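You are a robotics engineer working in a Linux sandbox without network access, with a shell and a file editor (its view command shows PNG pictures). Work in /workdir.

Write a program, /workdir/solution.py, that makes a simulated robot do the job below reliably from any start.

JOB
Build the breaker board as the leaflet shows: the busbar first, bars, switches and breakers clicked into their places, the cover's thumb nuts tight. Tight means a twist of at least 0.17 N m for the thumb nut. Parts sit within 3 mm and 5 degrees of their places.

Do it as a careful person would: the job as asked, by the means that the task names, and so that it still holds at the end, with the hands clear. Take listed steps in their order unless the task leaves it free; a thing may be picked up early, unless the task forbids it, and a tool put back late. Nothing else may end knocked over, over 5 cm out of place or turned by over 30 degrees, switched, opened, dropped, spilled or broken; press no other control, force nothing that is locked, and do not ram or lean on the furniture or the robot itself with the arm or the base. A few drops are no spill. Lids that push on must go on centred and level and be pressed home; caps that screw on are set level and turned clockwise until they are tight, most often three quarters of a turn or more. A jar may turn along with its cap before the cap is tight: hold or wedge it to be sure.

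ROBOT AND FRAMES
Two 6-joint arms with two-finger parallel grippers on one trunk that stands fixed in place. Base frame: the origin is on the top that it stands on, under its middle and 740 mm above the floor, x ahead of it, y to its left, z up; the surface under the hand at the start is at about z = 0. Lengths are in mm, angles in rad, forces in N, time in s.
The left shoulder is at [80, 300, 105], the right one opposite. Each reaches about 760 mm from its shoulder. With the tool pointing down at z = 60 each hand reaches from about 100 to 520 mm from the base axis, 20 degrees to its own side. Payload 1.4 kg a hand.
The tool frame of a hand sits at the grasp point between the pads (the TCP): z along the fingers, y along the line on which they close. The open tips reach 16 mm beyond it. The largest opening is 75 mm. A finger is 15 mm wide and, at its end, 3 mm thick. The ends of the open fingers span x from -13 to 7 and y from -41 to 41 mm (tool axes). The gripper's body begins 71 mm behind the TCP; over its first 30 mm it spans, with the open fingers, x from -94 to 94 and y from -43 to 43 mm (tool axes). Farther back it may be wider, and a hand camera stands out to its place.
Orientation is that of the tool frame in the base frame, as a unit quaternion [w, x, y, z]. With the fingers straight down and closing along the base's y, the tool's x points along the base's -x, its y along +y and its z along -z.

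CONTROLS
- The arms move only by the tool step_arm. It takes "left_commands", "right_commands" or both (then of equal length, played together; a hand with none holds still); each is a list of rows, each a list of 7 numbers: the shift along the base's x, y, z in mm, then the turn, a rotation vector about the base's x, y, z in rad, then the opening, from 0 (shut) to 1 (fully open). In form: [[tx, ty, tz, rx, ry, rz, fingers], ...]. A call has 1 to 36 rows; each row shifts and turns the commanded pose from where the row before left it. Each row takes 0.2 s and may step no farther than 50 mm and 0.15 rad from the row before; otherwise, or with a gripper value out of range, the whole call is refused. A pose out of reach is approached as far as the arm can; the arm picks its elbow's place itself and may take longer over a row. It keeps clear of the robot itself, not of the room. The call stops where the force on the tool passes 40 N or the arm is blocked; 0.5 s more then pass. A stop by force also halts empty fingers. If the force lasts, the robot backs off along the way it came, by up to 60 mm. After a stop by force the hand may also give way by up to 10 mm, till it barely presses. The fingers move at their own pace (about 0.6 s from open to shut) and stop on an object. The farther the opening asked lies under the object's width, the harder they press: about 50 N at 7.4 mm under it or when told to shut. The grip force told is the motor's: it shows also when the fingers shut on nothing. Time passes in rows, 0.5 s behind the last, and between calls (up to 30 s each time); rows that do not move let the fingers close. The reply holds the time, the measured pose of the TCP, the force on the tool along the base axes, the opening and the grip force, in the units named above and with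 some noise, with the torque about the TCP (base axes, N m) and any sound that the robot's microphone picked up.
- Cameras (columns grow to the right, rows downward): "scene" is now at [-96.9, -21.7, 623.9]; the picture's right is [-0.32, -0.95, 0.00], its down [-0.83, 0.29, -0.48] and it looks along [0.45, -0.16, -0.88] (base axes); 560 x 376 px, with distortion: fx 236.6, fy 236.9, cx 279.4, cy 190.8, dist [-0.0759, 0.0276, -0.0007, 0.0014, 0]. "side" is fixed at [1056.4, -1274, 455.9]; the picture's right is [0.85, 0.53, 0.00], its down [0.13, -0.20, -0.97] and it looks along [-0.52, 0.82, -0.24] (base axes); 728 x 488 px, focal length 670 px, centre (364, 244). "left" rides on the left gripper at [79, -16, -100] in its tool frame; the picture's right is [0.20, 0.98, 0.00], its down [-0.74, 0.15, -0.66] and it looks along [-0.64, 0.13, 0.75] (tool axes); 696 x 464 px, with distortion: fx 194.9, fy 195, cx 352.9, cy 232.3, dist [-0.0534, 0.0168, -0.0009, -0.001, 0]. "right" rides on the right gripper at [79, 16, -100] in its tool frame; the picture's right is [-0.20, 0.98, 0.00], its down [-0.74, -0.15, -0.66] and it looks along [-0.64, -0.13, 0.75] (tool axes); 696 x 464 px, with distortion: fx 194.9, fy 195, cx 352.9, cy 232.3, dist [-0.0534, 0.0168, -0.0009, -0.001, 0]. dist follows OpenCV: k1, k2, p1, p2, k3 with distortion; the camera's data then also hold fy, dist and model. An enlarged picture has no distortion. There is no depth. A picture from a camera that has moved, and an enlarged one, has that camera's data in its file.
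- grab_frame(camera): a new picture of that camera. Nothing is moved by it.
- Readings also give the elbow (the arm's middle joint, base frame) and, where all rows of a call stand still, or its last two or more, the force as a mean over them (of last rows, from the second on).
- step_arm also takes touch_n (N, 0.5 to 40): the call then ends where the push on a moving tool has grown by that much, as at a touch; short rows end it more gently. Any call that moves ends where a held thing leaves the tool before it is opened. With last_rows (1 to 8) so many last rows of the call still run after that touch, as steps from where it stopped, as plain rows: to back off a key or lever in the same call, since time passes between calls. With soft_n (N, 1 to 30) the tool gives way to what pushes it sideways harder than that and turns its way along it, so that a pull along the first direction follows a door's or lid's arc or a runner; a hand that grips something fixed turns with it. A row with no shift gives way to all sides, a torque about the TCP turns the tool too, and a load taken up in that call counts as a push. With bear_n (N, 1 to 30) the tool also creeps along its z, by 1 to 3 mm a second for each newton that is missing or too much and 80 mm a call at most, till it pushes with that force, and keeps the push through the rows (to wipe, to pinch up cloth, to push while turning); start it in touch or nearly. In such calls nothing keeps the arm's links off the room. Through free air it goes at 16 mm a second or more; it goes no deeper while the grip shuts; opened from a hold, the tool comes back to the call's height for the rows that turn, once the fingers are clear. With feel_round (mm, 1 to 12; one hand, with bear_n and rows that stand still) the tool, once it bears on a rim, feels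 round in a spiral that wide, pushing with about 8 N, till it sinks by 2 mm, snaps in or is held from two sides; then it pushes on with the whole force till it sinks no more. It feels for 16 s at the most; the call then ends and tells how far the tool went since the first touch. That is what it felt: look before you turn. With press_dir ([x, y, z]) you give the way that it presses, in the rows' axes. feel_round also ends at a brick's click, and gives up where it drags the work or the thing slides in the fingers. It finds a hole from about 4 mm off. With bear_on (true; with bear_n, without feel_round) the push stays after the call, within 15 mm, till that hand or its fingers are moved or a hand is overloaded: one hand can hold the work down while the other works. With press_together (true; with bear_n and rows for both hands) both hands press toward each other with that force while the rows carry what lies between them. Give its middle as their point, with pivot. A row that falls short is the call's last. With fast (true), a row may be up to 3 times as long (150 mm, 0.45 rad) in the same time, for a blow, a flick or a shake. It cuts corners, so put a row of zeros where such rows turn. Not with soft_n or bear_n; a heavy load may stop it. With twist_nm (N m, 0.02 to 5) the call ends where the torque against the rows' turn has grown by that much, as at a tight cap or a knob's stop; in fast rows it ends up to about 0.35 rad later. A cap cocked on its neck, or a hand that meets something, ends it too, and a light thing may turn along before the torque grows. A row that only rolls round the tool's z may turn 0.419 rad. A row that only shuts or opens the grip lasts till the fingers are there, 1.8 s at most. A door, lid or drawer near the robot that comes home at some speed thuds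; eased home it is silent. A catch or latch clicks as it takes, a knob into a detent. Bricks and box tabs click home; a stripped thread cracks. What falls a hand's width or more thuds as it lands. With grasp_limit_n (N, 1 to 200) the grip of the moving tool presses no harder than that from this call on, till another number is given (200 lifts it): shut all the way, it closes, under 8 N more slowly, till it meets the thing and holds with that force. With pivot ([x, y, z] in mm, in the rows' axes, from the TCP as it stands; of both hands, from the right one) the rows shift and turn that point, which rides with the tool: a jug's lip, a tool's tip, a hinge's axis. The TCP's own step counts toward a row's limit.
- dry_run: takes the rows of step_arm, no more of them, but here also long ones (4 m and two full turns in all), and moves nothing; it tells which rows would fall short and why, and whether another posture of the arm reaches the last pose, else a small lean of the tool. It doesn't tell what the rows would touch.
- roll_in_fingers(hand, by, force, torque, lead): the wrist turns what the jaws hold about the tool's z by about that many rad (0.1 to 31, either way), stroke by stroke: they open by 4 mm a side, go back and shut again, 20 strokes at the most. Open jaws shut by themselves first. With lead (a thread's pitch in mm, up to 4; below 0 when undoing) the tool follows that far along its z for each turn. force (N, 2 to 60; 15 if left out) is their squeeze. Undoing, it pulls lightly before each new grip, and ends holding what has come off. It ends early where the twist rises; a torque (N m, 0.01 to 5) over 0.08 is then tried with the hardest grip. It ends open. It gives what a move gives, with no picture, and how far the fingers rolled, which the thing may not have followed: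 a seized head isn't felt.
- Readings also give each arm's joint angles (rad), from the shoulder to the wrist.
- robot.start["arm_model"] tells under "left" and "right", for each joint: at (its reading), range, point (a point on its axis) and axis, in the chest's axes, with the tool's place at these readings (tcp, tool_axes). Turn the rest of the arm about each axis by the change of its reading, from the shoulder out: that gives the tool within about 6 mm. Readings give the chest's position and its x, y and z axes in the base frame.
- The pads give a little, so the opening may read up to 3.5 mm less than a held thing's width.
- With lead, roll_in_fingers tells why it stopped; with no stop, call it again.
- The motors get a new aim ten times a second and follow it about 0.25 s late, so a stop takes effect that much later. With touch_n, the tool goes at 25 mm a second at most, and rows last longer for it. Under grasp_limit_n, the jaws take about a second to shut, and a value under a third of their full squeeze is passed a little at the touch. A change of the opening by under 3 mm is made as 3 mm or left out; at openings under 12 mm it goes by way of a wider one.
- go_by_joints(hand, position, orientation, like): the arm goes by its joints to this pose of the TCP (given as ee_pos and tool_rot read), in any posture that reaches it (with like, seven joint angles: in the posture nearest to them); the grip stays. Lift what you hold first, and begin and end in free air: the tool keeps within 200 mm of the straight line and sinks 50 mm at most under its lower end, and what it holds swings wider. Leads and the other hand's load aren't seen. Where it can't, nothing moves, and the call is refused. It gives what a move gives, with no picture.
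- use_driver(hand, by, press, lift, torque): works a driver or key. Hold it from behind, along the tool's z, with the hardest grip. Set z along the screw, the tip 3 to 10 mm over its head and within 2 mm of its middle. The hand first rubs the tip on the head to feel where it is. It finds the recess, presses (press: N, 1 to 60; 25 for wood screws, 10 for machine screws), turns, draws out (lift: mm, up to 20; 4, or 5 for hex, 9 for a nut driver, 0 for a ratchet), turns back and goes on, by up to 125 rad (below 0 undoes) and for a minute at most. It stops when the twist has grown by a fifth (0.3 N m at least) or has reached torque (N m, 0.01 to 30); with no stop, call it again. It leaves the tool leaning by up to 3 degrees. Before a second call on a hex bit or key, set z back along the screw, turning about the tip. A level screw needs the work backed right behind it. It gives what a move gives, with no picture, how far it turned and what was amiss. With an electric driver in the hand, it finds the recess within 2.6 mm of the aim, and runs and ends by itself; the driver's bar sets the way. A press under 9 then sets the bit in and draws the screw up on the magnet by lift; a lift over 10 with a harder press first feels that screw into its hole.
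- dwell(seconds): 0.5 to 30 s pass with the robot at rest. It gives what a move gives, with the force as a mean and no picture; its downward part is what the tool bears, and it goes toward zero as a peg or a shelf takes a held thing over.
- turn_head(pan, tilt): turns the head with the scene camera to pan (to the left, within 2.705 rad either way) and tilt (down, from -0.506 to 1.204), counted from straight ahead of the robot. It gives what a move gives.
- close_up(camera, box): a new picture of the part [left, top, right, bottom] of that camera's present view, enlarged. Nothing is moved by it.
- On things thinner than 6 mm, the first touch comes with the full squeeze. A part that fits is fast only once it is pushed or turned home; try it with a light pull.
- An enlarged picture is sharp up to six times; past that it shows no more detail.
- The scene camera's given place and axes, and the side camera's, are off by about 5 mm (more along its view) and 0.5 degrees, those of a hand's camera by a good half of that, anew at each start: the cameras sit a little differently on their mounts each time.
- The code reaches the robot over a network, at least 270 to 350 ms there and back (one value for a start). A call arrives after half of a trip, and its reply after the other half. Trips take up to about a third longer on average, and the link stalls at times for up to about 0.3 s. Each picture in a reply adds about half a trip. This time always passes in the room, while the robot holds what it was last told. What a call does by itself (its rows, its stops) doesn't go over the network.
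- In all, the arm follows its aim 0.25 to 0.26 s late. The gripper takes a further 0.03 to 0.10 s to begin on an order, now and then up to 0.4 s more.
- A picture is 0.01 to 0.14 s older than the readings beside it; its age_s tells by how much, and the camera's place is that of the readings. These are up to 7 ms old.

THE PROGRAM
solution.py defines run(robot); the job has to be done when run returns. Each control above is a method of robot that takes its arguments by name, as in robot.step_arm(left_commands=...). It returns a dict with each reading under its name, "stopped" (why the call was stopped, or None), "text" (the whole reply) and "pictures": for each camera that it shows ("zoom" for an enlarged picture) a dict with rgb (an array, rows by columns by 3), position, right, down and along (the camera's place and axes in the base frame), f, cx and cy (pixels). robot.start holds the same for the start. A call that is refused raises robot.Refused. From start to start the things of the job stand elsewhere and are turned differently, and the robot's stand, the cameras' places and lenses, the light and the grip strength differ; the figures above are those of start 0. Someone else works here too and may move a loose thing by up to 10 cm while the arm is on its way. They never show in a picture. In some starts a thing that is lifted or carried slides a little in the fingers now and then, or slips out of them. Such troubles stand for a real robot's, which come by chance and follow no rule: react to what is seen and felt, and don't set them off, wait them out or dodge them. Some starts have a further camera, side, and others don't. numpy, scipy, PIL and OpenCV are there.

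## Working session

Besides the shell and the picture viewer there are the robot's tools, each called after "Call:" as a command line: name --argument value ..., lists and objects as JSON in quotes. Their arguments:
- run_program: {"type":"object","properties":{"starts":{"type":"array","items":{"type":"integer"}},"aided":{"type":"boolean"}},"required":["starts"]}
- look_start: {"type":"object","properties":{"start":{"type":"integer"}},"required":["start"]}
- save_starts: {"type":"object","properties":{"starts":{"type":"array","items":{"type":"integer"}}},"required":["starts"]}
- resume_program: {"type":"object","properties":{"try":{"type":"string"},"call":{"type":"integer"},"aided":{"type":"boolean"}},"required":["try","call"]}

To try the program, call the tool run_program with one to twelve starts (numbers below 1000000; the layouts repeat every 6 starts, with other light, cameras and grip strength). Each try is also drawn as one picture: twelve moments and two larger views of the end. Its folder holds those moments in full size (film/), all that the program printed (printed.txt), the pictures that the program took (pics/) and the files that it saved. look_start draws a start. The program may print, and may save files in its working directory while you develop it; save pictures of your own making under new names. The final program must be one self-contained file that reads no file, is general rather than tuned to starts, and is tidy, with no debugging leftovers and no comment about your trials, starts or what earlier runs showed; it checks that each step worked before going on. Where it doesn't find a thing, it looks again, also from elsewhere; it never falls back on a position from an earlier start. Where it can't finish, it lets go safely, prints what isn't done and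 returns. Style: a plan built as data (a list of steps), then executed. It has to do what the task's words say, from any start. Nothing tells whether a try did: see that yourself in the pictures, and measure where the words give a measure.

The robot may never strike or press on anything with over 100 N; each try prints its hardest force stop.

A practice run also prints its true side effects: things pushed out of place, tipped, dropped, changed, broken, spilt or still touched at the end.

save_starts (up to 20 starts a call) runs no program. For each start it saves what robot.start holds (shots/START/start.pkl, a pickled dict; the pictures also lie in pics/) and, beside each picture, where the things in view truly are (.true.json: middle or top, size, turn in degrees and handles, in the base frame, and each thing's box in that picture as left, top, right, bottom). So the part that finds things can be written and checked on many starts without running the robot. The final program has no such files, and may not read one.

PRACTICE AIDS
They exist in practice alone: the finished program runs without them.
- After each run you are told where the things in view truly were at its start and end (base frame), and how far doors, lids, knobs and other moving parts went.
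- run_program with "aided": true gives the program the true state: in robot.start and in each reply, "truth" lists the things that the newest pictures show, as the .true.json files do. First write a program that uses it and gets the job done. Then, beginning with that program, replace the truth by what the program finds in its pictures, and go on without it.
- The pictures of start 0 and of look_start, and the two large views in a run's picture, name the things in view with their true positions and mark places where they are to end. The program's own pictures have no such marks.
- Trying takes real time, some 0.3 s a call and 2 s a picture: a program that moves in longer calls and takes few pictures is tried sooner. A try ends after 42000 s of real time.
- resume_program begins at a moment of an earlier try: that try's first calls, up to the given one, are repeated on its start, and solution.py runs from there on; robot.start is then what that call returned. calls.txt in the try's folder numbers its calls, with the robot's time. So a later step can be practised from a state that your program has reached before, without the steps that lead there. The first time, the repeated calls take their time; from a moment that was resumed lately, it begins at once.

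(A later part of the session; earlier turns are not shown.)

```bash
cd /workdir && cat src/d_view.py src/e_arm.py
```

```text
# ---------------------------------------------------------------- pictures

class View:
    """A picture with its camera; the pose T may be a better one than the camera tells."""

    def __init__(self, picture, T=None):
        self.rgb = picture['rgb']
        self.height, self.width = self.rgb.shape[:2]
        self.focal = vec(picture['f'], picture.get('fy', picture['f']))
        self.centre = vec(picture['cx'], picture['cy']) - 0.5
        self.dist = np.array(picture.get('dist', np.zeros(5)), float)
        u, _, vt = np.linalg.svd(np.array([picture[k] for k in ('right', 'down', 'along')]).T)
        self.told = pose(u @ vt, picture['position'])
        self.T = self.told if T is None else T
        self.smooth = cv2.GaussianBlur(self.rgb.astype(np.float32), (0, 0), 0.7)
        self.hidden = np.zeros((self.height, self.width), np.uint8)

    def project(self, points):
        p = apply(inv(self.T), points)
        z = np.maximum(p[..., 2], 1e-3)
        x, y = p[..., 0] / z, p[..., 1] / z
        if self.dist.any():
            k1, k2, p1, p2, k3 = self.dist
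            r2 = np.minimum(x * x + y * y, 6.0)
            radial = 1 + r2 * (k1 + r2 * (k2 + r2 * k3))
            x, y = (x * radial + 2 * p1 * x * y + p2 * (r2 + 2 * x * x),
                    y * radial + 2 * p2 * x * y + p1 * (r2 + 2 * y * y))
        return np.stack([x, y], -1) * self.focal + self.centre

    def inside(self, pixels, margin=2):
        ok = (pixels >= margin).all(-1) & (pixels < (self.width - 1 - margin, self.height - 1 - margin)).all(-1)
        at = np.where(ok[..., None], pixels, 0).round().astype(int)
        return ok & (self.hidden[at[..., 1], at[..., 0]] == 0)

    def sample(self, pixels, image=None):
        at = pixels.astype(np.float32)
        return cv2.remap(self.smooth if image is None else image, at[..., 0], at[..., 1],
                         cv2.INTER_LINEAR, borderMode=cv2.BORDER_REPLICATE)


class Edges:
    """The edges of one body that a view should show, with the colours expected on both sides."""

    def __init__(self, view, shape, T, others=(), most=900):
        eye = view.T[:3, 3]
        corners, local, along = shape.outline(apply(inv(T), eye))
        index = np.flatnonzero(view.inside(view.project(apply(T, local))))
        index = index[::len(index) // (3 * most) + 1]
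        points, along = apply(T, local[index]), along[index] @ T[:3, :3].T
        sight = apply(T, corners[index]) - eye
        far = np.linalg.norm(sight, axis=1)
        across = np.cross(sight / far[:, None], along)
        slant = np.linalg.norm(across, axis=1)
        across /= slant[:, None] + 1e-9
        spread = np.maximum(0.6, far / view.focal[0])
        colours, own, clear = [], [], []
        for sign in (-1, 1):
            rays = sight + across * (sign * spread)[:, None]
            rays /= np.linalg.norm(rays, axis=1, keepdims=True)
            reach, colour, normal, owner = cast([(shape, T), *others], eye, rays)
            off_face = np.abs(((rays * reach[:, None] - sight) * normal).sum(1))
            own.append((owner == 0) & (off_face < 0.5 + spread) & (np.abs(reach - far) < 1 + 15 * spread))
            clear.append(own[-1] | (reach > far - 1 - 3 * spread))
            colours.append(colour)
        seen = (own[0] | own[1]) & clear[0] & clear[1] & (slant > 0.25)
        c0, c1 = colours
        step = (c1 - c0) / (c1 + c0 + 60).mean(1, keepdims=True)
        contrast = np.linalg.norm(step, axis=1)
        keep = np.flatnonzero(seen & (contrast > 0.07))
        keep = keep[::len(keep) // most + 1]
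        self.view, self.index, self.local = view, index[keep], local[index[keep]]
        self.sides = np.stack([c0[keep], c1[keep]], 1)
        self.step = step[keep] / contrast[keep, None]
        self.weight = np.minimum(1.0, contrast[keep] / 0.25)
        self.pixels = view.project(points[keep])
        tangent = view.project(points[keep] + 0.1 * along[keep]) - self.pixels
        tangent /= np.linalg.norm(tangent, axis=1, keepdims=True)
        self.normal = tangent[:, ::-1] * (1, -1)
        sideways = ((view.project(points[keep] + 0.1 * across[keep]) - self.pixels) * self.normal).sum(1)
        self.normal *= np.sign(sideways)[:, None]
        self.scale = np.abs(sideways) / 0.1

    def __len__(self):
        return len(self.local)

    def candidates(self, reach, count=4):
        """Across each edge, the offsets (pixels) and merits of the likeliest steps in colour."""
        offsets = np.arange(-reach - 3, reach + 4, dtype=float)
        line = self.pixels[:, None] + offsets[None, :, None] * self.normal[:, None]
        tangent = self.normal[:, None, ::-1] * (1, -1)
        profile = sum(self.view.sample(line + k * tangent) for k in (-1.5, 0, 1.5)) / 3
        slope = ((profile[:, 2:] - profile[:, :-2]) * self.step[:, None]).sum(2)
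        left, mid, right = slope[:, 1:-3], slope[:, 2:-2], slope[:, 3:-1]
        before, after = profile[:, 1:-5], profile[:, 5:-1]
        strength = np.maximum(mid, 0) / ((before + after).mean(2) + 40)
        merit = strength ** 2 / (strength ** 2 + 0.05 ** 2)
        merit *= np.exp(-0.5 * (tint_gap(before, self.sides[:, :1]) + tint_gap(after, self.sides[:, 1:])) / 0.35 ** 2)
        merit *= (mid > left) & (mid >= right) & self.view.inside(line[:, 3:-3])
        place = offsets[3:-3] + 0.5 * (left - right) / np.minimum(left - 2 * mid + right, -1e-6)
        best = np.argsort(-merit, axis=1)[:, :count]
        merit = np.take_along_axis(merit, best, 1)
        return np.where(merit > 0, np.take_along_axis(place, best, 1), 0), merit

    def jacobian(self, T, about):
        """Pixels across each edge for a shift, and for a turn about a point (base axes)."""
        points = apply(T, self.local)
        here = self.view.project(points)
        rate = np.stack([((self.view.project(points + d) - here) * self.normal).sum(1) / 0.01
                         for d in 0.01 * np.eye(3)], 1)
        return np.hstack([rate, np.cross(points - about, rate)])

    def offset(self, T):
        return ((self.view.project(apply(T, self.local)) - self.pixels) * self.normal).sum(1)


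def tint(colours):
    logs = np.log(colours + 25.0)
    return logs - logs.mean(-1, keepdims=True)


def tint_gap(a, b):
    return ((tint(a) - tint(b)) ** 2).sum(-1)


def skew(v):
    return np.array([[0, -v[2], v[1]], [v[2], 0, -v[0]], [-v[1], v[0], 0]])


def doubt(shifts, turns, pivot=(0, 0, 0)):
    """Covariance of a pose from spreads in mm and degrees; it turns about a point this far off."""
    spread = np.diag(np.concatenate([np.ones(3) * shifts, np.radians(np.ones(3) * turns)]))
    spread[:3, 3:] = skew(pivot) @ spread[3:, 3:]
    return spread @ spread.T


class Fit:
    def __init__(self, T, cov, score, count):
        self.T, self.cov, self.score, self.count = T, cov, score, count


def fit_pose(views, shape, prior, cov, others=(), start=None, reaches=(14, 7, 4), most=900):
    """Moves a shape from its likely pose till its edges lie on those in the views."""
    T = prior if start is None else start
    stiff = np.linalg.inv(cov)
    total, score, count = stiff, 0.0, 0
    for reach in reaches:
        sets = [e for e in (Edges(v, shape, T, others, most) for v in views) if len(e) > 3]
        if not sets:
            return Fit(T, cov, 0.0, 0)
        found = [e.candidates(reach) for e in sets]
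        place, merit = (np.concatenate([f[k] for f in found]) for k in (0, 1))
        weight = np.concatenate([e.weight for e in sets])
        floor = np.concatenate([np.hypot(0.45, 0.15 * e.scale) for e in sets])
        J = np.concatenate([e.jacobian(T, T[:3, 3]) for e in sets])
        for width in np.geomspace(reach / 2, reach / 6, 6):
            sigma = np.maximum(width, floor)
            miss = place - np.concatenate([e.offset(T) for e in sets])[:, None]
            like = merit * np.exp(-0.5 * (miss / sigma[:, None]) ** 2)
            share = like / (like.sum(1, keepdims=True) + 0.1)
            w = weight * 0.15 / np.maximum(0.5 * sigma, floor) ** 2
            total = stiff + J.T @ (J * (w * share.sum(1))[:, None])
            pull = J.T @ (w * (share * miss).sum(1)) + stiff @ np.concatenate(gap(T, prior))
            step = np.linalg.solve(total, pull)
            T = moved(T, step[:3], step[3:])
        close = merit * np.exp(-0.5 * (miss / (2 * floor[:, None])) ** 2)
        score, count = float(close.max(1) @ weight / weight.sum()), len(weight)
    return Fit(T, np.linalg.inv(total), score, count)


def search(view, shape, poses, cov, radius, others=(), keep=3):
    """Slides each pose's edges over the picture; returns the best matches as poses."""
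    blur = cv2.GaussianBlur(view.smooth, (0, 0), 1.3)
    level = blur.mean(2, keepdims=True) * 2 + 40
    gx, gy = (cv2.Sobel(blur, cv2.CV_32F, a, 1 - a, scale=0.25) / level for a in (1, 0))
    tints = tint(view.smooth).astype(np.float32)
    steps = np.arange(-radius, radius + 1, 2.0)
    slides = np.stack(np.meshgrid(steps, steps), -1).reshape(-1, 2)
    matches = []
    for T in poses:
        e = Edges(view, shape, T, others, 160)
        if len(e) < 10:
            continue
        at, normal = e.pixels[:, None] + slides, e.normal[:, None]
        slope = view.sample(at, gx) * normal[..., :1] + view.sample(at, gy) * normal[..., 1:]
        strength = np.maximum((slope * e.step[:, None]).sum(2), 0)
        wrong = sum(((view.sample(at + k * normal, tints) - tint(e.sides[:, None, i])) ** 2).sum(2)
                    for i, k in enumerate((-2.5, 2.5)))
        merit = strength / (strength + 0.04) * np.exp(-0.5 * wrong / 0.35 ** 2)
        scores = (e.weight @ merit / e.weight.sum()).reshape(len(steps), -1).astype(np.float32)
        peaks = np.flatnonzero(scores == cv2.dilate(scores, np.ones((5, 5))))
        for i in peaks[np.argsort(-scores.flat[peaks])[:keep]]:
            matches.append((scores.flat[i], T, e, slides[i]))
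    results = []
    for _, T, e, slide in sorted(matches, key=lambda m: -m[0])[:keep]:
        J = e.jacobian(T, T[:3, 3])
        step = np.linalg.solve(J.T @ J / 20 + np.linalg.inv(cov), J.T @ (e.normal @ slide) / 20)
        results.append(moved(T, step[:3], step[3:]))
    return results


# ---------------------------------------------------------------- arms

FRICTION = vec(7, 23, 19, 16, 17, 17) / 1000       # how far each joint trails its command, rad
STIFFNESS = vec(80, 85, 72, 10, 10, 10) * 1000     # N mm / rad
FULL_OPENING = 75.0
UP = vec(0, 0, 1)


class Trouble(Exception):
    """A step cannot be done this way."""


def tool_reading(reply, side):
    w, x, y, z = reply[side + '_tool_rot']
    return pose(Rotation.from_quat([x, y, z, w]).as_matrix(), reply[side + '_ee_pos'])


def zoom_on(robot, camera, view, points, most):
    """An enlarged picture of the part of a view that holds these points."""
    pixels = view.project(points)
    size = vec(view.width, view.height)
    half = size / 2 * min(1.0, max(1 / most, (np.ptp(pixels, axis=0) / size).max()))
    middle = np.clip((pixels.min(0) + pixels.max(0)) / 2, half, size - half)
    frame = [float(v) for v in (*np.maximum(middle - half, 0), *np.minimum(middle + half, size))]
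    zoom = View(robot.close_up(camera=camera, box=frame)['pictures']['zoom'])
    zoom.T = view.T @ inv(view.told) @ zoom.told
    return zoom


class Arm:
    """One arm. It learns from its camera how its readings err, and leads its joints through their friction."""

    def __init__(self, robot, side):
        self.robot, self.side = robot, side
        self.chain = Chain(robot.start['arm_model'][side], vec(*robot.start['chest position']))
        self.mount = inv(tool_reading(robot.start, side)) @ View(robot.start['pictures'][side]).told
        self.errors = np.zeros(15)                  # six joints, the base's shift, the tool's shift and turn
        self.spread = np.diag(np.r_[[0.015, 0.015, 0.015, 0.04, 0.04, 0.04], [5, 5, 2], np.zeros(6)] ** 2)
        self.lag = np.zeros(6)                      # command less reading, joint by joint
        self.grip = FULL_OPENING
        self.held = None
        self.heard = ''
        self.q = None
        self.read(robot.start)
        self.forget(1.0)

    def read(self, reply):
        coarse = vec(*reply[self.side + '_joint angles'])[Chain.USED]
        T, J = self.chain.jacobian(coarse)
        fine = J[:3] * 0.0003 ** 2
        miss = vec(*reply[self.side + '_ee_pos']) - T[:3, 3]
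        q = coarse + fine.T @ np.linalg.solve(fine @ J[:3].T + 0.1 ** 2 * np.eye(3), miss)
        if self.q is not None:
            self.forget(np.abs(q - self.q).max())
        self.q, self.stopped = q, reply.get('stopped')
        self.force = vec(*reply.get(self.side + '_mean force', reply[self.side + '_wrist_force']))
        self.torque = vec(*reply[self.side + '_torque'])
        self.opening = reply[self.side + '_width']
        self.text = reply.get('text', '')
        if self.held:
            self.held.T = self.tool() @ self.held.in_hand

    def forget(self, turned):
        """What was learned about the tool's local error fades as the joints turn."""
        keep = math.exp(-turned / 0.6 - 0.01)
        fade = np.r_[np.ones(9), np.full(6, keep)]
        self.errors *= fade
        self.spread *= np.outer(fade, fade)
        self.spread[9:, 9:] += (1 - keep ** 2) * doubt(1.5, 0.5)

    def tool(self, q=None):
        """Where the tool truly is."""
        T = self.chain.forward((self.q if q is None else q) + self.errors[:6])
        return moved(T, self.errors[6:9] + self.errors[9:12], self.errors[12:])

    def angles(self, T, near=None):
        """The readings at which the tool truly has the pose T."""
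        bare = moved(T, -self.errors[6:9] - self.errors[9:12], -self.errors[12:])
        q = self.chain.inverse(bare, None if near is None else near + self.errors[:6])
        return None if q is None else q - self.errors[:6]

    def influence(self, point):
        """How the errors shift and turn a point that rides with the tool."""
        T, J = self.chain.jacobian(self.q + self.errors[:6])
        carry = np.eye(6)
        carry[:3, 3:] = -skew(point - T[:3, 3])
        return carry @ np.hstack([J, np.eye(6)[:, :3], np.eye(6)])

    def body(self):
        return hand_shape(self.side, round(self.opening)), self.tool()

    def snap(self, *regions, most=4):
        """A picture from the hand, and an enlarged one of each set of points."""
        view = View(self.robot.grab_frame(camera=self.side)['pictures'][self.side], self.tool() @ self.mount)
        return [view] + [zoom_on(self.robot, self.side, view, points, most) for points in regions]

    def play(self, aims, grips=None, rest=1, free=True, **options):
        """Commands these joint angles one after the other."""
        before, aim = self.q, self.q + self.lag
        grips = [self.grip] * len(aims) if grips is None else grips
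        rows, T = [], self.chain.forward(aim)
        for aim, self.grip in zip(aims, grips):
            goal = self.chain.forward(aim)
            d, w = gap(T, goal)
            count = int(max(np.linalg.norm(d) / 48, np.linalg.norm(w) / 0.145)) + 1
            rows += [[*map(float, d / count), *map(float, w / count), self.grip / FULL_OPENING]] * count
            T = goal
        rows += [[0.0] * 6 + [self.grip / FULL_OPENING]] * rest
        for first in range(0, len(rows), 36):
            reply = self.robot.step_arm(**{self.side + '_commands': rows[first:first + 36]}, **options)
            self.read(reply)
            self.note(reply)
            if self.stopped:
                self.lag = self.deflection(-self.force)
                return
        self.lag = aim - self.q
        if free:
            slid = np.clip((self.q - before) / 0.01, -1, 1) * (self.lag * (self.q - before) > 0)
            self.lag = np.clip(self.lag + 0.5 * np.abs(slid) * (np.sign(slid) * FRICTION - self.lag),
                               -1.2 * FRICTION, 1.2 * FRICTION)

    def note(self, reply):
        self.heard += str(reply.get('heard', ''))

    def deflection(self, force, at=None):
        """How far the commands must lead the joints for the tool to push with this force."""
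        T, J = self.chain.jacobian(self.q)
        arm = np.zeros(3) if at is None else at - self.tool()[:3, 3]
        return J.T @ np.r_[force, np.cross(arm, force)] / STIFFNESS

    def lead(self, route):
        """Commands for a route of joint angles, each ahead of its joint by the friction."""
        lag, last, aims = np.clip(self.lag, -FRICTION, FRICTION), self.q.copy(), []
        for q in route:
            moving = np.abs(q - last) > 0.002
            lag = np.where(moving, 0.9 * FRICTION * np.sign(q - last), lag)
            last = np.where(moving, q, last)
            aims.append(last + lag)
        return aims

    def line(self, goal, step):
        """The joint angles along a straight line from the tool to the goal."""
        here, q, route = self.tool(), self.q, []
        d, w = gap(here, goal)
        count = int(max(np.linalg.norm(d), 300 * np.linalg.norm(w)) / step) + 1
        for k in range(count):
            q = self.angles(between(here, goal, (k + 1) / count), q)
            if self.chain.room(q) < 0:
                raise Trouble('out of reach')
            route.append(q)
        return route

    def slide(self, goal, step=12, **options):
        self.play(self.lead(self.line(goal, step)), **options)

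    def squeeze(self, opening, **options):
        self.play([self.q + self.lag], [min(opening, FULL_OPENING)], rest=2, **options)

    def tipped(self, q, rise):
        """The angles q with the shoulder alone turned so that the tool rises by so many mm."""
        rate = self.chain.jacobian(q)[1][2, 1]
        return q + np.eye(6)[1] * rise / rate

    def dip(self, depth, rows=5):
        """Lowers the tool by the shoulder alone: with the other joints at rest it keeps its line best."""
        step, lag = self.tipped(self.q, -depth) - self.q, 0.2 * self.lag
        lag[1] = FRICTION[1] * np.sign(step[1])
        self.play([self.q + lag + step * (k + 1) / rows for k in range(rows)], rest=2, free=depth < 0)

    def line_up(self, goal, weights, above):
        """Settles so far above a goal that a dip will take the tool through it."""
        q = self.angles(goal, self.q)
        if self.chain.room(q) < 0:
            raise Trouble('out of reach')
        hover = self.tool(self.tipped(q, above))
        d, w = gap(self.tool(), hover)
        if np.linalg.norm(d) > 4 or np.linalg.norm(w) > 0.03:
            self.slide(hover, 6)
        swing = self.chain.jacobian(q)[1][:, 1]
        level = np.eye(6) - np.outer(swing / swing[2], np.eye(6)[2])
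        return self.settle(hover, np.vstack([weights @ level, np.eye(6)[2] / (0.7 * above)]))

    def settle(self, goal, weights, tries=10):
        """Nudges as few joints as it takes till the weighted miss from the goal is small; tells whether it is."""
        for _ in range(tries):
            miss = weights @ np.concatenate(gap(self.tool(), goal))
            if np.linalg.norm(miss) < 1:
                return True
            J = weights @ self.chain.jacobian(self.q + self.errors[:6])[1]
            options = []
            for chosen in itertools.product((0, 1), repeat=6):
                A = J * chosen
                step = np.linalg.solve(A.T @ A + 100 * np.eye(6), A.T @ miss)
                scatter = 0.0015 ** 2 * (A * A).sum()
                options.append((((miss - A @ step) ** 2).sum() + scatter, chosen, step))
            _, chosen, step = min(options[1:], key=lambda option: option[0])
            way = np.sign(step)
            ahead = np.maximum(self.lag * way, 0.8 * FRICTION)
            self.play([self.q + np.where(chosen, step + way * ahead, 0.2 * self.lag)])
        return np.linalg.norm(weights @ np.concatenate(gap(self.tool(), goal))) < 1


def tolerance(tool, frame, shifts, turns):
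    """Weights for a miss of the tool, from what a frame that rides with it may be off: mm and degrees, own axes."""
    carry = np.eye(6)
    carry[:3, 3:] = -skew(frame[:3, 3] - tool[:3, 3])
    own = np.kron(np.eye(2), frame[:3, :3].T)
    return np.diag(1 / np.r_[np.ones(3) * shifts, np.radians(np.ones(3) * turns)]) @ own @ carry
```

```bash
cd /workdir && cat src/f_world.py exp/base1.py exp/e7.py dev.py
```

```text
# ---------------------------------------------------------------- what stands where

class Thing:
    """A rigid thing, where it is thought to be, and how surely."""

    def __init__(self, name, shape, kind=None):
        self.name, self.shape, self.kind = name, shape, kind
        self.T, self.cov = None, np.zeros((6, 6))
        self.in_hand = None
        self.placed = False

    def rest_at(self, T, shifts, turns):
        """It stands upright at this pose, give or take so many mm and degrees."""
        self.T, self.cov = T, doubt((shifts, shifts, 0.3), (0.2, 0.2, turns))

    def corners(self, margin=0.0):
        spans = zip(self.shape.low - margin, self.shape.high + margin)
        return apply(self.T, list(itertools.product(*spans)))


def separation(a, A, b, B, enough):
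    """The least distance between two posed shapes; anything over 'enough' is as good."""
    if np.linalg.norm(apply(A, a.middle) - apply(B, b.middle)) > a.radius + b.radius + enough:
        return enough
    for one, other, T in ((a, b, inv(B) @ A), (b, a, inv(A) @ B)):
        points = apply(T, one.skin)
        near = ((points > other.low - enough) & (points < other.high + enough)).all(1)
        if near.any():
            enough = min(enough, other.distance(points[near]).min())
    return enough


class World:
    """The things on the table and the two arms."""

    def __init__(self, robot):
        self.robot = robot
        self.arms = {side: Arm(robot, side) for side in ('right', 'left')}
        self.board = Thing('board', board_shape())
        self.things = [self.board]

    def bodies(self, *leave_out):
        return [(t.shape, t.T) for t in self.things if t.T is not None and t not in leave_out]

    def hiding(self, thing):
        """All that may stand between a camera and this thing."""
        return self.bodies(thing) + [arm.body() for arm in self.arms.values()]

    def find_mount(self, arm):
        """Measures where the hand's camera sits, by the open fingers in its picture."""
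        fingers, T = Shape(finger_solids(arm.opening), 1.0), arm.tool()
        views = arm.snap(apply(T, [(0, -40, 20), (0, 40, 20), (0, 0, -35)]), most=3.5)
        cov = doubt(3.5, 0.05) + doubt(0, 0.25, views[0].T[:3, 3] - T[:3, 3])
        rough = fit_pose(views[:1], fingers, T, cov, reaches=(12, 8, 5, 3))
        fit = fit_pose(views[1:], fingers, T, cov, start=rough.T, reaches=(8, 5, 3))
        if fit.score > 0.3:
            arm.mount = inv(fit.T) @ views[0].T
        return fit.score

    def match(self, views, thing, cov, least):
        """Fits a thing near its expected pose; where that is unsure, several matches are weighed."""
        others, eye = self.hiding(thing), views[0].T[:3, 3]
        blur = math.sqrt(np.trace(cov[:3, :3])) * views[0].focal[0] / np.linalg.norm(thing.T[:3, 3] - eye)
        starts = [thing.T]
        if blur > 3:
            starts += search(views[0], thing.shape, [thing.T], cov, min(40, int(2.5 * blur)), others)
        fits = [fit_pose(views[:1], thing.shape, thing.T, cov, others, start, (10, 6, 3) if blur > 3 else (5, 3), 500)
                for start in starts]
        fit = max(fits, key=lambda f: f.score)
        if len(views) > 1:
            fit = fit_pose(views, thing.shape, thing.T, cov, others, fit.T, (7, 4, 3))
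        print('   match', thing.name, [round(f.score, 2) for f in fits], round(fit.score, 2), fit.count, (np.concatenate(gap(thing.T, fit.T)) * [1, 1, 1, 57, 57, 57]).round(1))
        return fit if fit.score >= least and fit.count >= 25 else None

    def sight(self, arm, views, thing, least=0.25):
        """Finds a resting thing in the hand's pictures, and corrects both its pose and the arm's errors."""
        H = arm.influence(thing.T[:3, 3])
        prior = H @ arm.spread @ H.T + thing.cov
        fit = self.match(views, thing, prior, least)
        if fit is None:
            return False
        loose, sharp = np.linalg.inv(prior), np.linalg.inv(fit.cov)
        temper = np.linalg.inv(np.eye(6) + (sharp - loose) @ doubt(0.12, 0.08))
        after = np.linalg.inv(loose + temper @ (sharp - loose))
        offset = after @ temper @ sharp @ np.concatenate(gap(thing.T, fit.T))
        gain = arm.spread @ H.T @ loose
        arm.errors -= gain @ offset
        arm.spread -= gain @ (prior - after) @ gain.T
        own = thing.cov @ loose @ offset
        thing.T = moved(thing.T, own[:3], own[3:])
        if arm.held:
            arm.held.T = arm.tool() @ arm.held.in_hand
        for view in views:
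            view.T = arm.tool() @ arm.mount
        return True

    def sight_held(self, arm, views, slip=1.0, least=0.25):
        """Measures how the held thing sits between the fingers."""
        thing, T = arm.held, arm.tool()
        axes = np.kron(np.eye(2), T[:3, :3])
        pivot = T[:3, :3].T @ (apply(T, (0, 0, 10)) - thing.T[:3, 3])
        cov = axes @ doubt((2 * slip, 0.7, 2 * slip), (1.0, 3 * slip, 1.0), pivot) @ axes.T
        fit = self.match(views, thing, cov, least)
        if fit:
            thing.T, thing.in_hand = fit.T, inv(T) @ fit.T
        return fit is not None

    def clearance(self, arm, q, opening, load=None, leave_out=(), enough=40.0):
        """How near the arm at the angles q, and its load (a shape and its pose in the hand), come to anything."""
        T = arm.tool(q)
        moving = [(hand_shape(arm.side, round(opening)), T)] + ([(load[0], T @ load[1])] if load else [])
        fixed = self.bodies(arm.held, *leave_out) + [a.body() for a in self.arms.values() if a is not arm]
        for shape, pose_ in moving:
            for other, at in fixed:
                enough = separation(shape, pose_, other, at, enough)
        return enough

    def raised(self, arm, T, height, near):
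        """The joint angles on the way straight up from a pose; the tool leans outward where it must."""
        outward = unit((T[:3, 3] - arm.chain.points[0]) * (1, 1, 0))
        route, lean = [near], 0.0
        count = math.ceil((height - T[2, 3]) / 20)
        for k in range(count):
            while True:
                goal = moved(T, UP * (height - T[2, 3]) * (k + 1) / count, np.cross(outward, UP) * lean)
                q = arm.angles(goal, route[-1])
                if arm.chain.room(q) > 0.03:
                    break
                lean += 0.035
                if lean > 1.0:
                    return None
            route.append(q)
        return route

    def travel(self, arm, goal):
        """Up, across and down to a pose in free air, along the lowest way that keeps clear of everything."""
        end = arm.angles(goal)
        if arm.chain.room(end) < 0:
            raise Trouble('out of reach')
        load = arm.held and (arm.held.shape, arm.held.in_hand)
        near = lambda q: self.clearance(arm, q, arm.opening, load)
        ways = []
        for height in (0, 120, 150, 180, 210, 250, 300):
            up, down = self.raised(arm, arm.tool(), height, arm.q), self.raised(arm, goal, height, end)
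            if up and down:
                count = int(np.abs((down[-1] - up[-1]) / (0.06, 0.06, 0.08, 0.1, 0.1, 0.12)).max()) + 1
                across = list(np.linspace(up[-1], down[-1], count + 1))
                wanted = [min(22, near(q) + 3 * k) for q, k in ((arm.q, 0), (end, 0))]
                spare = min(near(q) - min(22, wanted[0] + 4 * k, wanted[1] + 4 * (count - k)) * (height == 0) - 22 * (height > 0)
                            for k, q in enumerate(across))
                ways.append((spare, up[1:] + across + down[::-1]))
                if spare > -1:
                    break
        spare, route = max(ways, key=lambda way: way[0])
        print('   travel', arm.side, goal[:3, 3].round(), 'height', height, 'spare', round(spare, 1), len(route))
        if spare < -15:
            raise Trouble('no free way')
        arm.play(arm.lead(route))
        if arm.stopped:
            raise Trouble('the arm met something')

import pickle
np.set_printoptions(precision=1,suppress=True,linewidth=170)
DOWN=np.diag([-1.,1,-1])
def hand(x,y,z,yaw=0,tilt=0,side=0):
    return pose(rot((0,0,np.radians(yaw)))@rot((0,-np.radians(tilt),0))@rot((np.radians(side),0,0))@DOWN,(x,y,z))
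def tip(x,y,z,yaw=0,tilt=0): return hand(x,y,z,yaw,tilt)@shift(0,0,-16)
def d6(A,B):
    D=inv(A)@B; return np.r_[D[:3,3],np.degrees(rotvec_of(D[:3,:3]))].round(1)
L0=dict(busbar=(437,-408,-21),cover=(661,-305,-43),bluebar=(491,-336,-57),greenbar=(594,-419,-34),black=(326,147,-11),orange=(213,-238,-66),red=(219,-54,-54),yellow=(360,1,-58),yellow2=(123,44,-71),blue=(126,-107,-72),blue2=(220,194,-43),green=(335,50,-49),nut=(300,-280,-62),nut2=(367,-284,-48))
def setup(robot):
    w=World(robot); w.board.rest_at(flat_pose(411,-156,np.radians(-44.5)),.01,.01); w.board.cov*=.01; P={}
    for n,(x,y,a) in L0.items():
        k=n.rstrip('2')
        S={'busbar':busbar_shape,'cover':cover_shape,'nut':nut_shape,'bluebar':lambda:bar_shape('blue'),'greenbar':lambda:bar_shape('green')}.get(k,lambda:breaker_shape(k,2 if k in('black','orange') else 1))()
        P[n]=t=Thing(n,S); t.rest_at(flat_pose(x,y,np.radians(a)),3,1.5); w.things.append(t)
    for a in w.arms.values():
        def note(reply,a=a):
            ex=[l for l in reply['text'].split('\n') if not any(l.startswith(p) for p in('t:','left_','right_','chest','head','right joints','left joints'))]
            if ex or reply['stopped']: print('   !',reply['stopped'],ex)
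            Arm.note(a,reply)
        a.note=note
    return w,P
def keep(name,views,items,w):
    ims=[]
    for v in views:
        im=v.rgb.copy()
        for t in items:
            for u in Edges(v,t.shape,t.T,w.hiding(t),most=1500).pixels: cv2.circle(im,tuple((u*16).astype(int)),8,(255,0,0),-1,cv2.LINE_AA,4)
        ims.append(im[:460])
    cv2.imwrite(name+'.png',np.hstack(ims)[...,::-1])
def pick(w,a,t,G,width):
    a.grip=min(75,width+22)
    w.travel(a,moved(t.T@G,(0,0,45)))
    w.sight(a,a.snap(t.corners(8)),t)
    a.slide(moved(t.T@G,(0,0,22)))
    vs=a.snap(t.corners(8)); w.sight(a,vs,t); keep('pre_'+t.name,vs,[t],w)
    a.slide(t.T@G,6); g=t.T@G
    a.settle(g,tolerance(g,g,(1.5,1,1),(1.5,2,1.5)),3); print('at grasp',d6(g,a.tool()),a.force)
    a.squeeze(0); print('width',a.opening,d6(g,a.tool()))
    a.held=t; t.in_hand=inv(a.tool())@t.T
    a.slide(moved(a.tool(),(0,0,25)),8)
    vs=a.snap(t.corners(8)); w.sight_held(a,vs); keep('held_'+t.name,vs,[t],w); print('in hand',d6(inv(G),t.in_hand),a.opening)
def align(w,a,t,S,h,n=2):
    for k in range(n):
        vs=a.snap(t.corners(14)); w.sight_held(a,vs,.4); w.sight(a,vs,w.board)
        g=S@shift(0,0,h)@inv(t.in_hand)
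        if np.linalg.norm(gap(a.tool(),g)[0])>4: a.slide(g,6)
        ok=a.settle(g,tolerance(g,S@shift(0,0,h),(.5,.5,1.5),(1,.6,.4))); print('aligned',ok,d6(S,t.T))
    return vs
def lower(w,a,t,S,h0,h1=-8,step=2.):
    for h in np.arange(h0-step,h1,-step):
        a.play(a.lead([a.angles(S@shift(0,0,h)@inv(t.in_hand),a.q)]),rest=2,free=a.force[2]<3); print('  down',h,d6(S,t.T),a.force)
        if a.force[2]>5: break
def press(w,a,t,S,forces):
    for f in forces:
        a.play([a.q+a.deflection(-UP*f)],rest=2,free=False); print('  press',f,d6(S,t.T),a.force,a.torque)
        if a.heard: break
def release(w,a,t,S,width):
    a.play([a.q],rest=2); a.squeeze(width+7); a.held=None; t.rest_at(t.T,1,1); t.cov=doubt(1.5,2)
    a.slide(moved(a.tool(),(0,0,25)),8)
    vs=a.snap(t.corners(14)); w.sight(a,vs,w.board); w.sight(a,vs,t); keep('done_'+t.name,vs,[t,w.board],w); print('DONE',t.name,d6(S,t.T),a.heard); a.heard=''
import copy,traceback,glob
class Spy:
    """counts calls, records the program's state before each call (= state after the previous one)"""
    def __init__(s,robot,first=0):
        s.r=robot; s.start=robot.start; s.Refused=robot.Refused; s.n=first; s.w=None; s.states={}; s.log=[]
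    def state(s):
        w=s.w
        return copy.deepcopy(dict(arms={k:{a:b for a,b in x.__dict__.items() if a not in('robot','chain','held','note')}|{'chainvars':x.chain.__dict__,'heldi':w.things.index(x.held) if x.held else None} for k,x in w.arms.items()},
             things=[{a:b for a,b in t.__dict__.items() if a in('name','T','cov','in_hand','placed')} for t in w.things]))
    def restore(s,run,n):
        st=pickle.load(open(glob.glob(f'/workdir/runs/{run}*/states.pkl')[0],'rb'))[n]; w=s.w; s.n=n
        for t,d in zip(w.things,st['things']): t.__dict__.update(d)
        for k,d in st['arms'].items():
            a=w.arms[k]; a.chain.__dict__.update(d.pop('chainvars')); i=d.pop('heldi'); a.__dict__.update(d); a.held=None if i is None else w.things[i]
    def __getattr__(s,name):
        def f(**k):
            if s.w: s.states[s.n]=s.state()
            r=getattr(s.r,name)(**k); s.n+=1; s.log.append((s.n,name,k,{a:b for a,b in r.items() if a!='pictures'})); return r
        return f
    def save(s):
        s.states[s.n]=s.state(); pickle.dump(s.states,open('states.pkl','wb')); pickle.dump(s.log,open('log.pkl','wb'))
_print=print
def run(robot):
    global print
    if 'arm_model' not in robot.start:
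        robot.start={**pickle.load(open('/workdir/shots/6/start.pkl','rb'))}
    spy=Spy(robot); print=lambda *a,**k:_print(f'[{spy.n}]',*a,**k)
    w,P=setup(spy); spy.w=w
    try: main(spy,w,P,w.arms['right'])
    except Exception: traceback.print_exc()
    spy.save()
def pull(a,f=8):
    z=a.tool()[2,3]; a.play([a.q+a.deflection(UP*f)*.5+ (a.angles(moved(a.tool(),(0,0,6)),a.q)-a.q)*2],rest=3,free=False); print('  pull',(a.tool()[2,3]-z).round(1),a.force)
def feel(w,a,t,S,f=20,r=3):
    a.play([],rest=3,free=False,bear_n=f,feel_round=r,press_dir=[0,0,-1]); a.lag=a.deflection(-a.force); print('  feel',d6(S,t.T),a.force)

def look(w,a,t,slip=.4):
    vs=a.snap(t.corners(14)); w.sight(a,vs,w.board); w.sight_held(a,vs,slip); return vs
def peck(w,a,t,S,entry,above=4,tol=((.4,.4,9),(1.2,.6,.4)),tries=4,forces=(10,15,20,25,30,35)):
    E=S@shift(0,0,entry)
    for k in range(tries):
        for i in range(2):
            vs=look(w,a,t); g=E@inv(t.in_hand); q=a.q; ok=a.line_up(g,tolerance(g,E,*tol),above); print('  lined',ok,d6(S,t.T))
        keep(f'over_{t.name}_{k}',vs,[t,w.board],w)
        a.dip(d6(S,t.T)[2]+2); print('  dipped',d6(S,t.T),a.force)
        vs=look(w,a,t); print('  seen',d6(S,t.T)); keep(f'in_{t.name}_{k}',vs,[t,w.board],w)
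        if d6(S,t.T)[2]<entry-1:
            press(w,a,t,S,forces)
            if a.heard: return True
            a.play([a.q],rest=2); pull(a); return False
        a.dip(-(above+entry-d6(S,t.T)[2]))
def main(robot,w,P,a):
    B=w.board.T
    print('mount',w.find_mount(a),a.mount[:3,3])
    w.travel(a,hand(390,-160,140,-44,14)); vs=a.snap(); w.sight(a,vs,w.board)
    for n,S,G,width,h,off in (('busbar',(0,-36.4,4),tip(-3,0,4,0,10),7,10,0),('orange',(-36,0,26),tip(-3,0,50,0,8),44.6,4,0),('red',(-9,0,26),tip(-3,0,50,0,8),44.6,4,6),('yellow',(9,0,26),tip(-3,0,50,0,8),44.6,4,6)):
        t=P[n]; S=B@shift(*S)
        pick(w,a,t,G,width)
        w.travel(a,S@shift(off*2,0,40)@inv(t.in_hand))
        look(w,a,t)
        if off: a.slide(S@shift(off,0,h+6)@inv(t.in_hand),6); look(w,a,t)
        peck(w,a,t,S@shift(.5 if off else 0,0,0),h)
        release(w,a,t,S,width)
exec(open('/workdir/src/a_geom.py').read())
import json,pickle,glob
from PIL import Image
from mont import mont
np.set_printoptions(precision=2,suppress=True,linewidth=170)
def load(f):
    f=f[:-4] if f.endswith('.png') else f
    c=json.load(open(f+'.json'))
    for k in('position','right','down','along','dist'):
        if k in c: c[k]=np.array(c[k],float)
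    c['rgb']=np.array(Image.open(f+'.png').convert('RGB')); return c
def pic(run,n): return load(glob.glob(f'/workdir/runs/{run}/pics/{n:03d}_*.png')[0])
def campose(c): return pose(np.array([c['right'],c['down'],c['along']]).T,c['position'])
def back(c,u,z):
    d=c['along']+c['right']*(u[0]-c['cx'])/c['f']+c['down']*(u[1]-c['cy'])/c['f']
    return c['position']+d*(z-c['position'][2])/d[2]
def rectify(c,T,xr,yr,s=4,grid=10):
    X,Y=np.meshgrid(np.arange(xr[0],xr[1],1/s),np.arange(yr[1],yr[0],-1/s))
    P=apply(inv(campose(c))@T,np.stack([X,Y,0*X],-1))
    im=cv2.remap(c['rgb'],(c['f']*P[...,0]/P[...,2]+c['cx']-.5).astype('f4'),(c['f']*P[...,1]/P[...,2]+c['cy']-.5).astype('f4'),cv2.INTER_CUBIC)
    return im
def gridded(im,xr,yr,s=4,grid=10):
    im=im.copy()
    for x in range(-(-xr[0]//grid)*grid,xr[1],grid):
        for y in range(-(-yr[0]//grid)*grid,yr[1],grid):
            cv2.circle(im,(int((x-xr[0])*s),int((yr[1]-y)*s)),1,(255,0,0),-1)
        if x%(2*grid)==0: cv2.putText(im,str(x),(int((x-xr[0])*s)-10,12),0,.4,(255,255,0))
    for y in range(-(-yr[0]//grid)*grid,yr[1],grid):
        if y%(2*grid)==0: cv2.putText(im,str(y),(0,int((yr[1]-y)*s)+4),0,.4,(255,255,0))
    return im
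for f in('b_shape','d_view'): exec(open(f'/workdir/src/{f}.py').read())
def draw(view,items,others=(),k=2):
    im=cv2.resize(view.rgb,None,fx=k,fy=k,interpolation=cv2.INTER_CUBIC)
    for shape,T in items:
        e=Edges(view,shape,T,[o for o in list(items)+list(others) if o[1] is not T],most=3000)
        for u in e.pixels: cv2.circle(im,tuple(((u+.5)*k*16-8).astype(int)),12,(255,0,0),-1,cv2.LINE_AA,4)
    return im
def shot(run,n):
    fs=sorted(glob.glob(f'/workdir/runs/{run}/pics/*.png')); out=[]
    for f in fs:
        k=int(f.split('/')[-1][:3])
        if k==n: out.append(View(load(f)))
        elif k>n and out:
            if 'zoom' not in f: break
            v=View(load(f))
            if np.linalg.norm(v.T[:3,3]-out[0].T[:3,3])<1: v.T=out[0].T; out.append(v)
    return out
def bundle(make,P,free,shots,Ts,spacing=2.037,iters=(7,5,4,4,3),others=None,prior=2.):
    P=dict(P); Ts=list(Ts); n=len(free)
    for reach in iters:
        S=Shape(make(P),spacing); Sd=[Shape(make({**P,k:P[k]+1e-4}),spacing) for k in free]
        A=np.eye(n)/prior**2; b=np.zeros(n); sc=[]
        for i,vs in enumerate(shots):
            oth=others[i] if others else ()
            f=fit_pose(vs,S,Ts[i],doubt(10,5),oth,reaches=(reach,),most=2500); T=Ts[i]=f.T; sc.append(f.score)
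            H=np.zeros((6+n,6+n)); g=np.zeros(6+n)
            for v in vs:
                e=Edges(v,S,T,oth,2500)
                if len(e)<5: continue
                pl,me=e.candidates(reach); sig=np.hypot(.6,.2*e.scale*reach/3)
                like=me*np.exp(-.5*(pl/sig[:,None]/1.5)**2); sh=like/(like.sum(1,keepdims=True)+.1)
                eye=apply(inv(T),v.T[:3,3]); J=e.jacobian(T,T[:3,3])
                Jd=np.stack([(((s.outline(eye)[1][e.index]-e.local)@T[:3,:3].T)*J[:,:3]).sum(1)/1e-4 for s in Sd],1)
                J=np.hstack([J,Jd]); w=e.weight/sig**2*.3
                H+=J.T@(J*(w*sh.sum(1))[:,None]); g+=J.T@(w*(sh*pl).sum(1))
            K=np.linalg.inv(H[:6,:6]+np.linalg.inv(doubt(10,5)))
            A+=H[6:,6:]-H[6:,:6]@K@H[:6,6:]; b+=g[6:]-H[6:,:6]@K@g[:6]
        d=np.linalg.solve(A,b)
        for k,x in zip(free,d): P[k]+=x
    sd=np.sqrt(np.diag(np.linalg.inv(A)))
    print(' '.join(f'{k}={P[k]:.2f}({s:.2f})' for k,s in zip(free,sd))); print('scores',np.array(sc))
    return P,Ts
def plot(series,w=500,h=350,title=''):
    im=np.full((h,w,3),255,np.uint8); X=np.concatenate([s[0] for s in series]);Y=np.concatenate([s[1] for s in series])
    x0,x1,y0,y1=X.min(),X.max()+1e-9,Y.min(),Y.max()+1e-9
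    f=lambda x,y:(int(40+(x-x0)/(x1-x0)*(w-50)),int(h-20-(y-y0)/(y1-y0)*(h-35)))
    for k in range(5):
        x=x0+(x1-x0)*k/4;y=y0+(y1-y0)*k/4
        cv2.line(im,f(x,y0),f(x,y1),(220,)*3);cv2.line(im,f(x0,y),f(x1,y),(220,)*3)
        cv2.putText(im,f'{x:.3g}',(f(x,y0)[0]-15,h-5),0,.35,(0,0,0));cv2.putText(im,f'{y:.3g}',(0,f(x0,y)[1]),0,.35,(0,0,0))
    cv2.putText(im,title,(60,12),0,.45,(0,0,0))
    for s,c in zip(series,[(0,0,255),(255,0,0),(0,160,0),(200,120,0),(160,0,160),(0,160,160)]):
        p=[f(x,y) for x,y in zip(*s)]
        cv2.polylines(im,[np.array(p)],False,c,1)
        for u in p: cv2.circle(im,u,2,c,-1)
    return im
def logged(run):
    """(call number, views, state after the following non-picture call's start) for each hand picture of a Spy run"""
    d=glob.glob(f'/workdir/runs/{run}*')[0]; L=pickle.load(open(d+'/log.pkl','rb')); S=pickle.load(open(d+'/states.pkl','rb'))
    fs=[f for f in sorted(glob.glob(d+'/pics/*.png')) if not f.split('/')[-1].startswith('000')]
    calls=[l for l in L if l[1] in('grab_frame','close_up')]; fs=fs[-len(calls):]; out=[]
    for (n,name,k,r),f in zip(calls,fs):
        if name=='grab_frame': out.append([n,k['camera'],[f]])
        elif out: out[-1][0]=n; out[-1][2].append(f)
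    res=[]
    for n,cam,ff in out:
        if cam in('left','right'):
            st=S[n]; a=st['arms'][cam]; c=Chain.__new__(Chain); c.__dict__.update(a['chainvars']); e=a['errors']
            tool=moved(c.forward(a['q']+e[:6]),e[6:9]+e[9:12],e[12:])
            res.append(dict(n=n,files=ff,cam=tool@a['mount'],tool=tool,opening=a['opening'],held=None if a['heldi'] is None else st['things'][a['heldi']]['name'],T={t['name']:t['T'] for t in st['things']},side=cam))
    return res
def views_of(s): return [View(load(f),s['cam']) for f in s['files']]
exec(open('/workdir/src/c_models.py').read())
```

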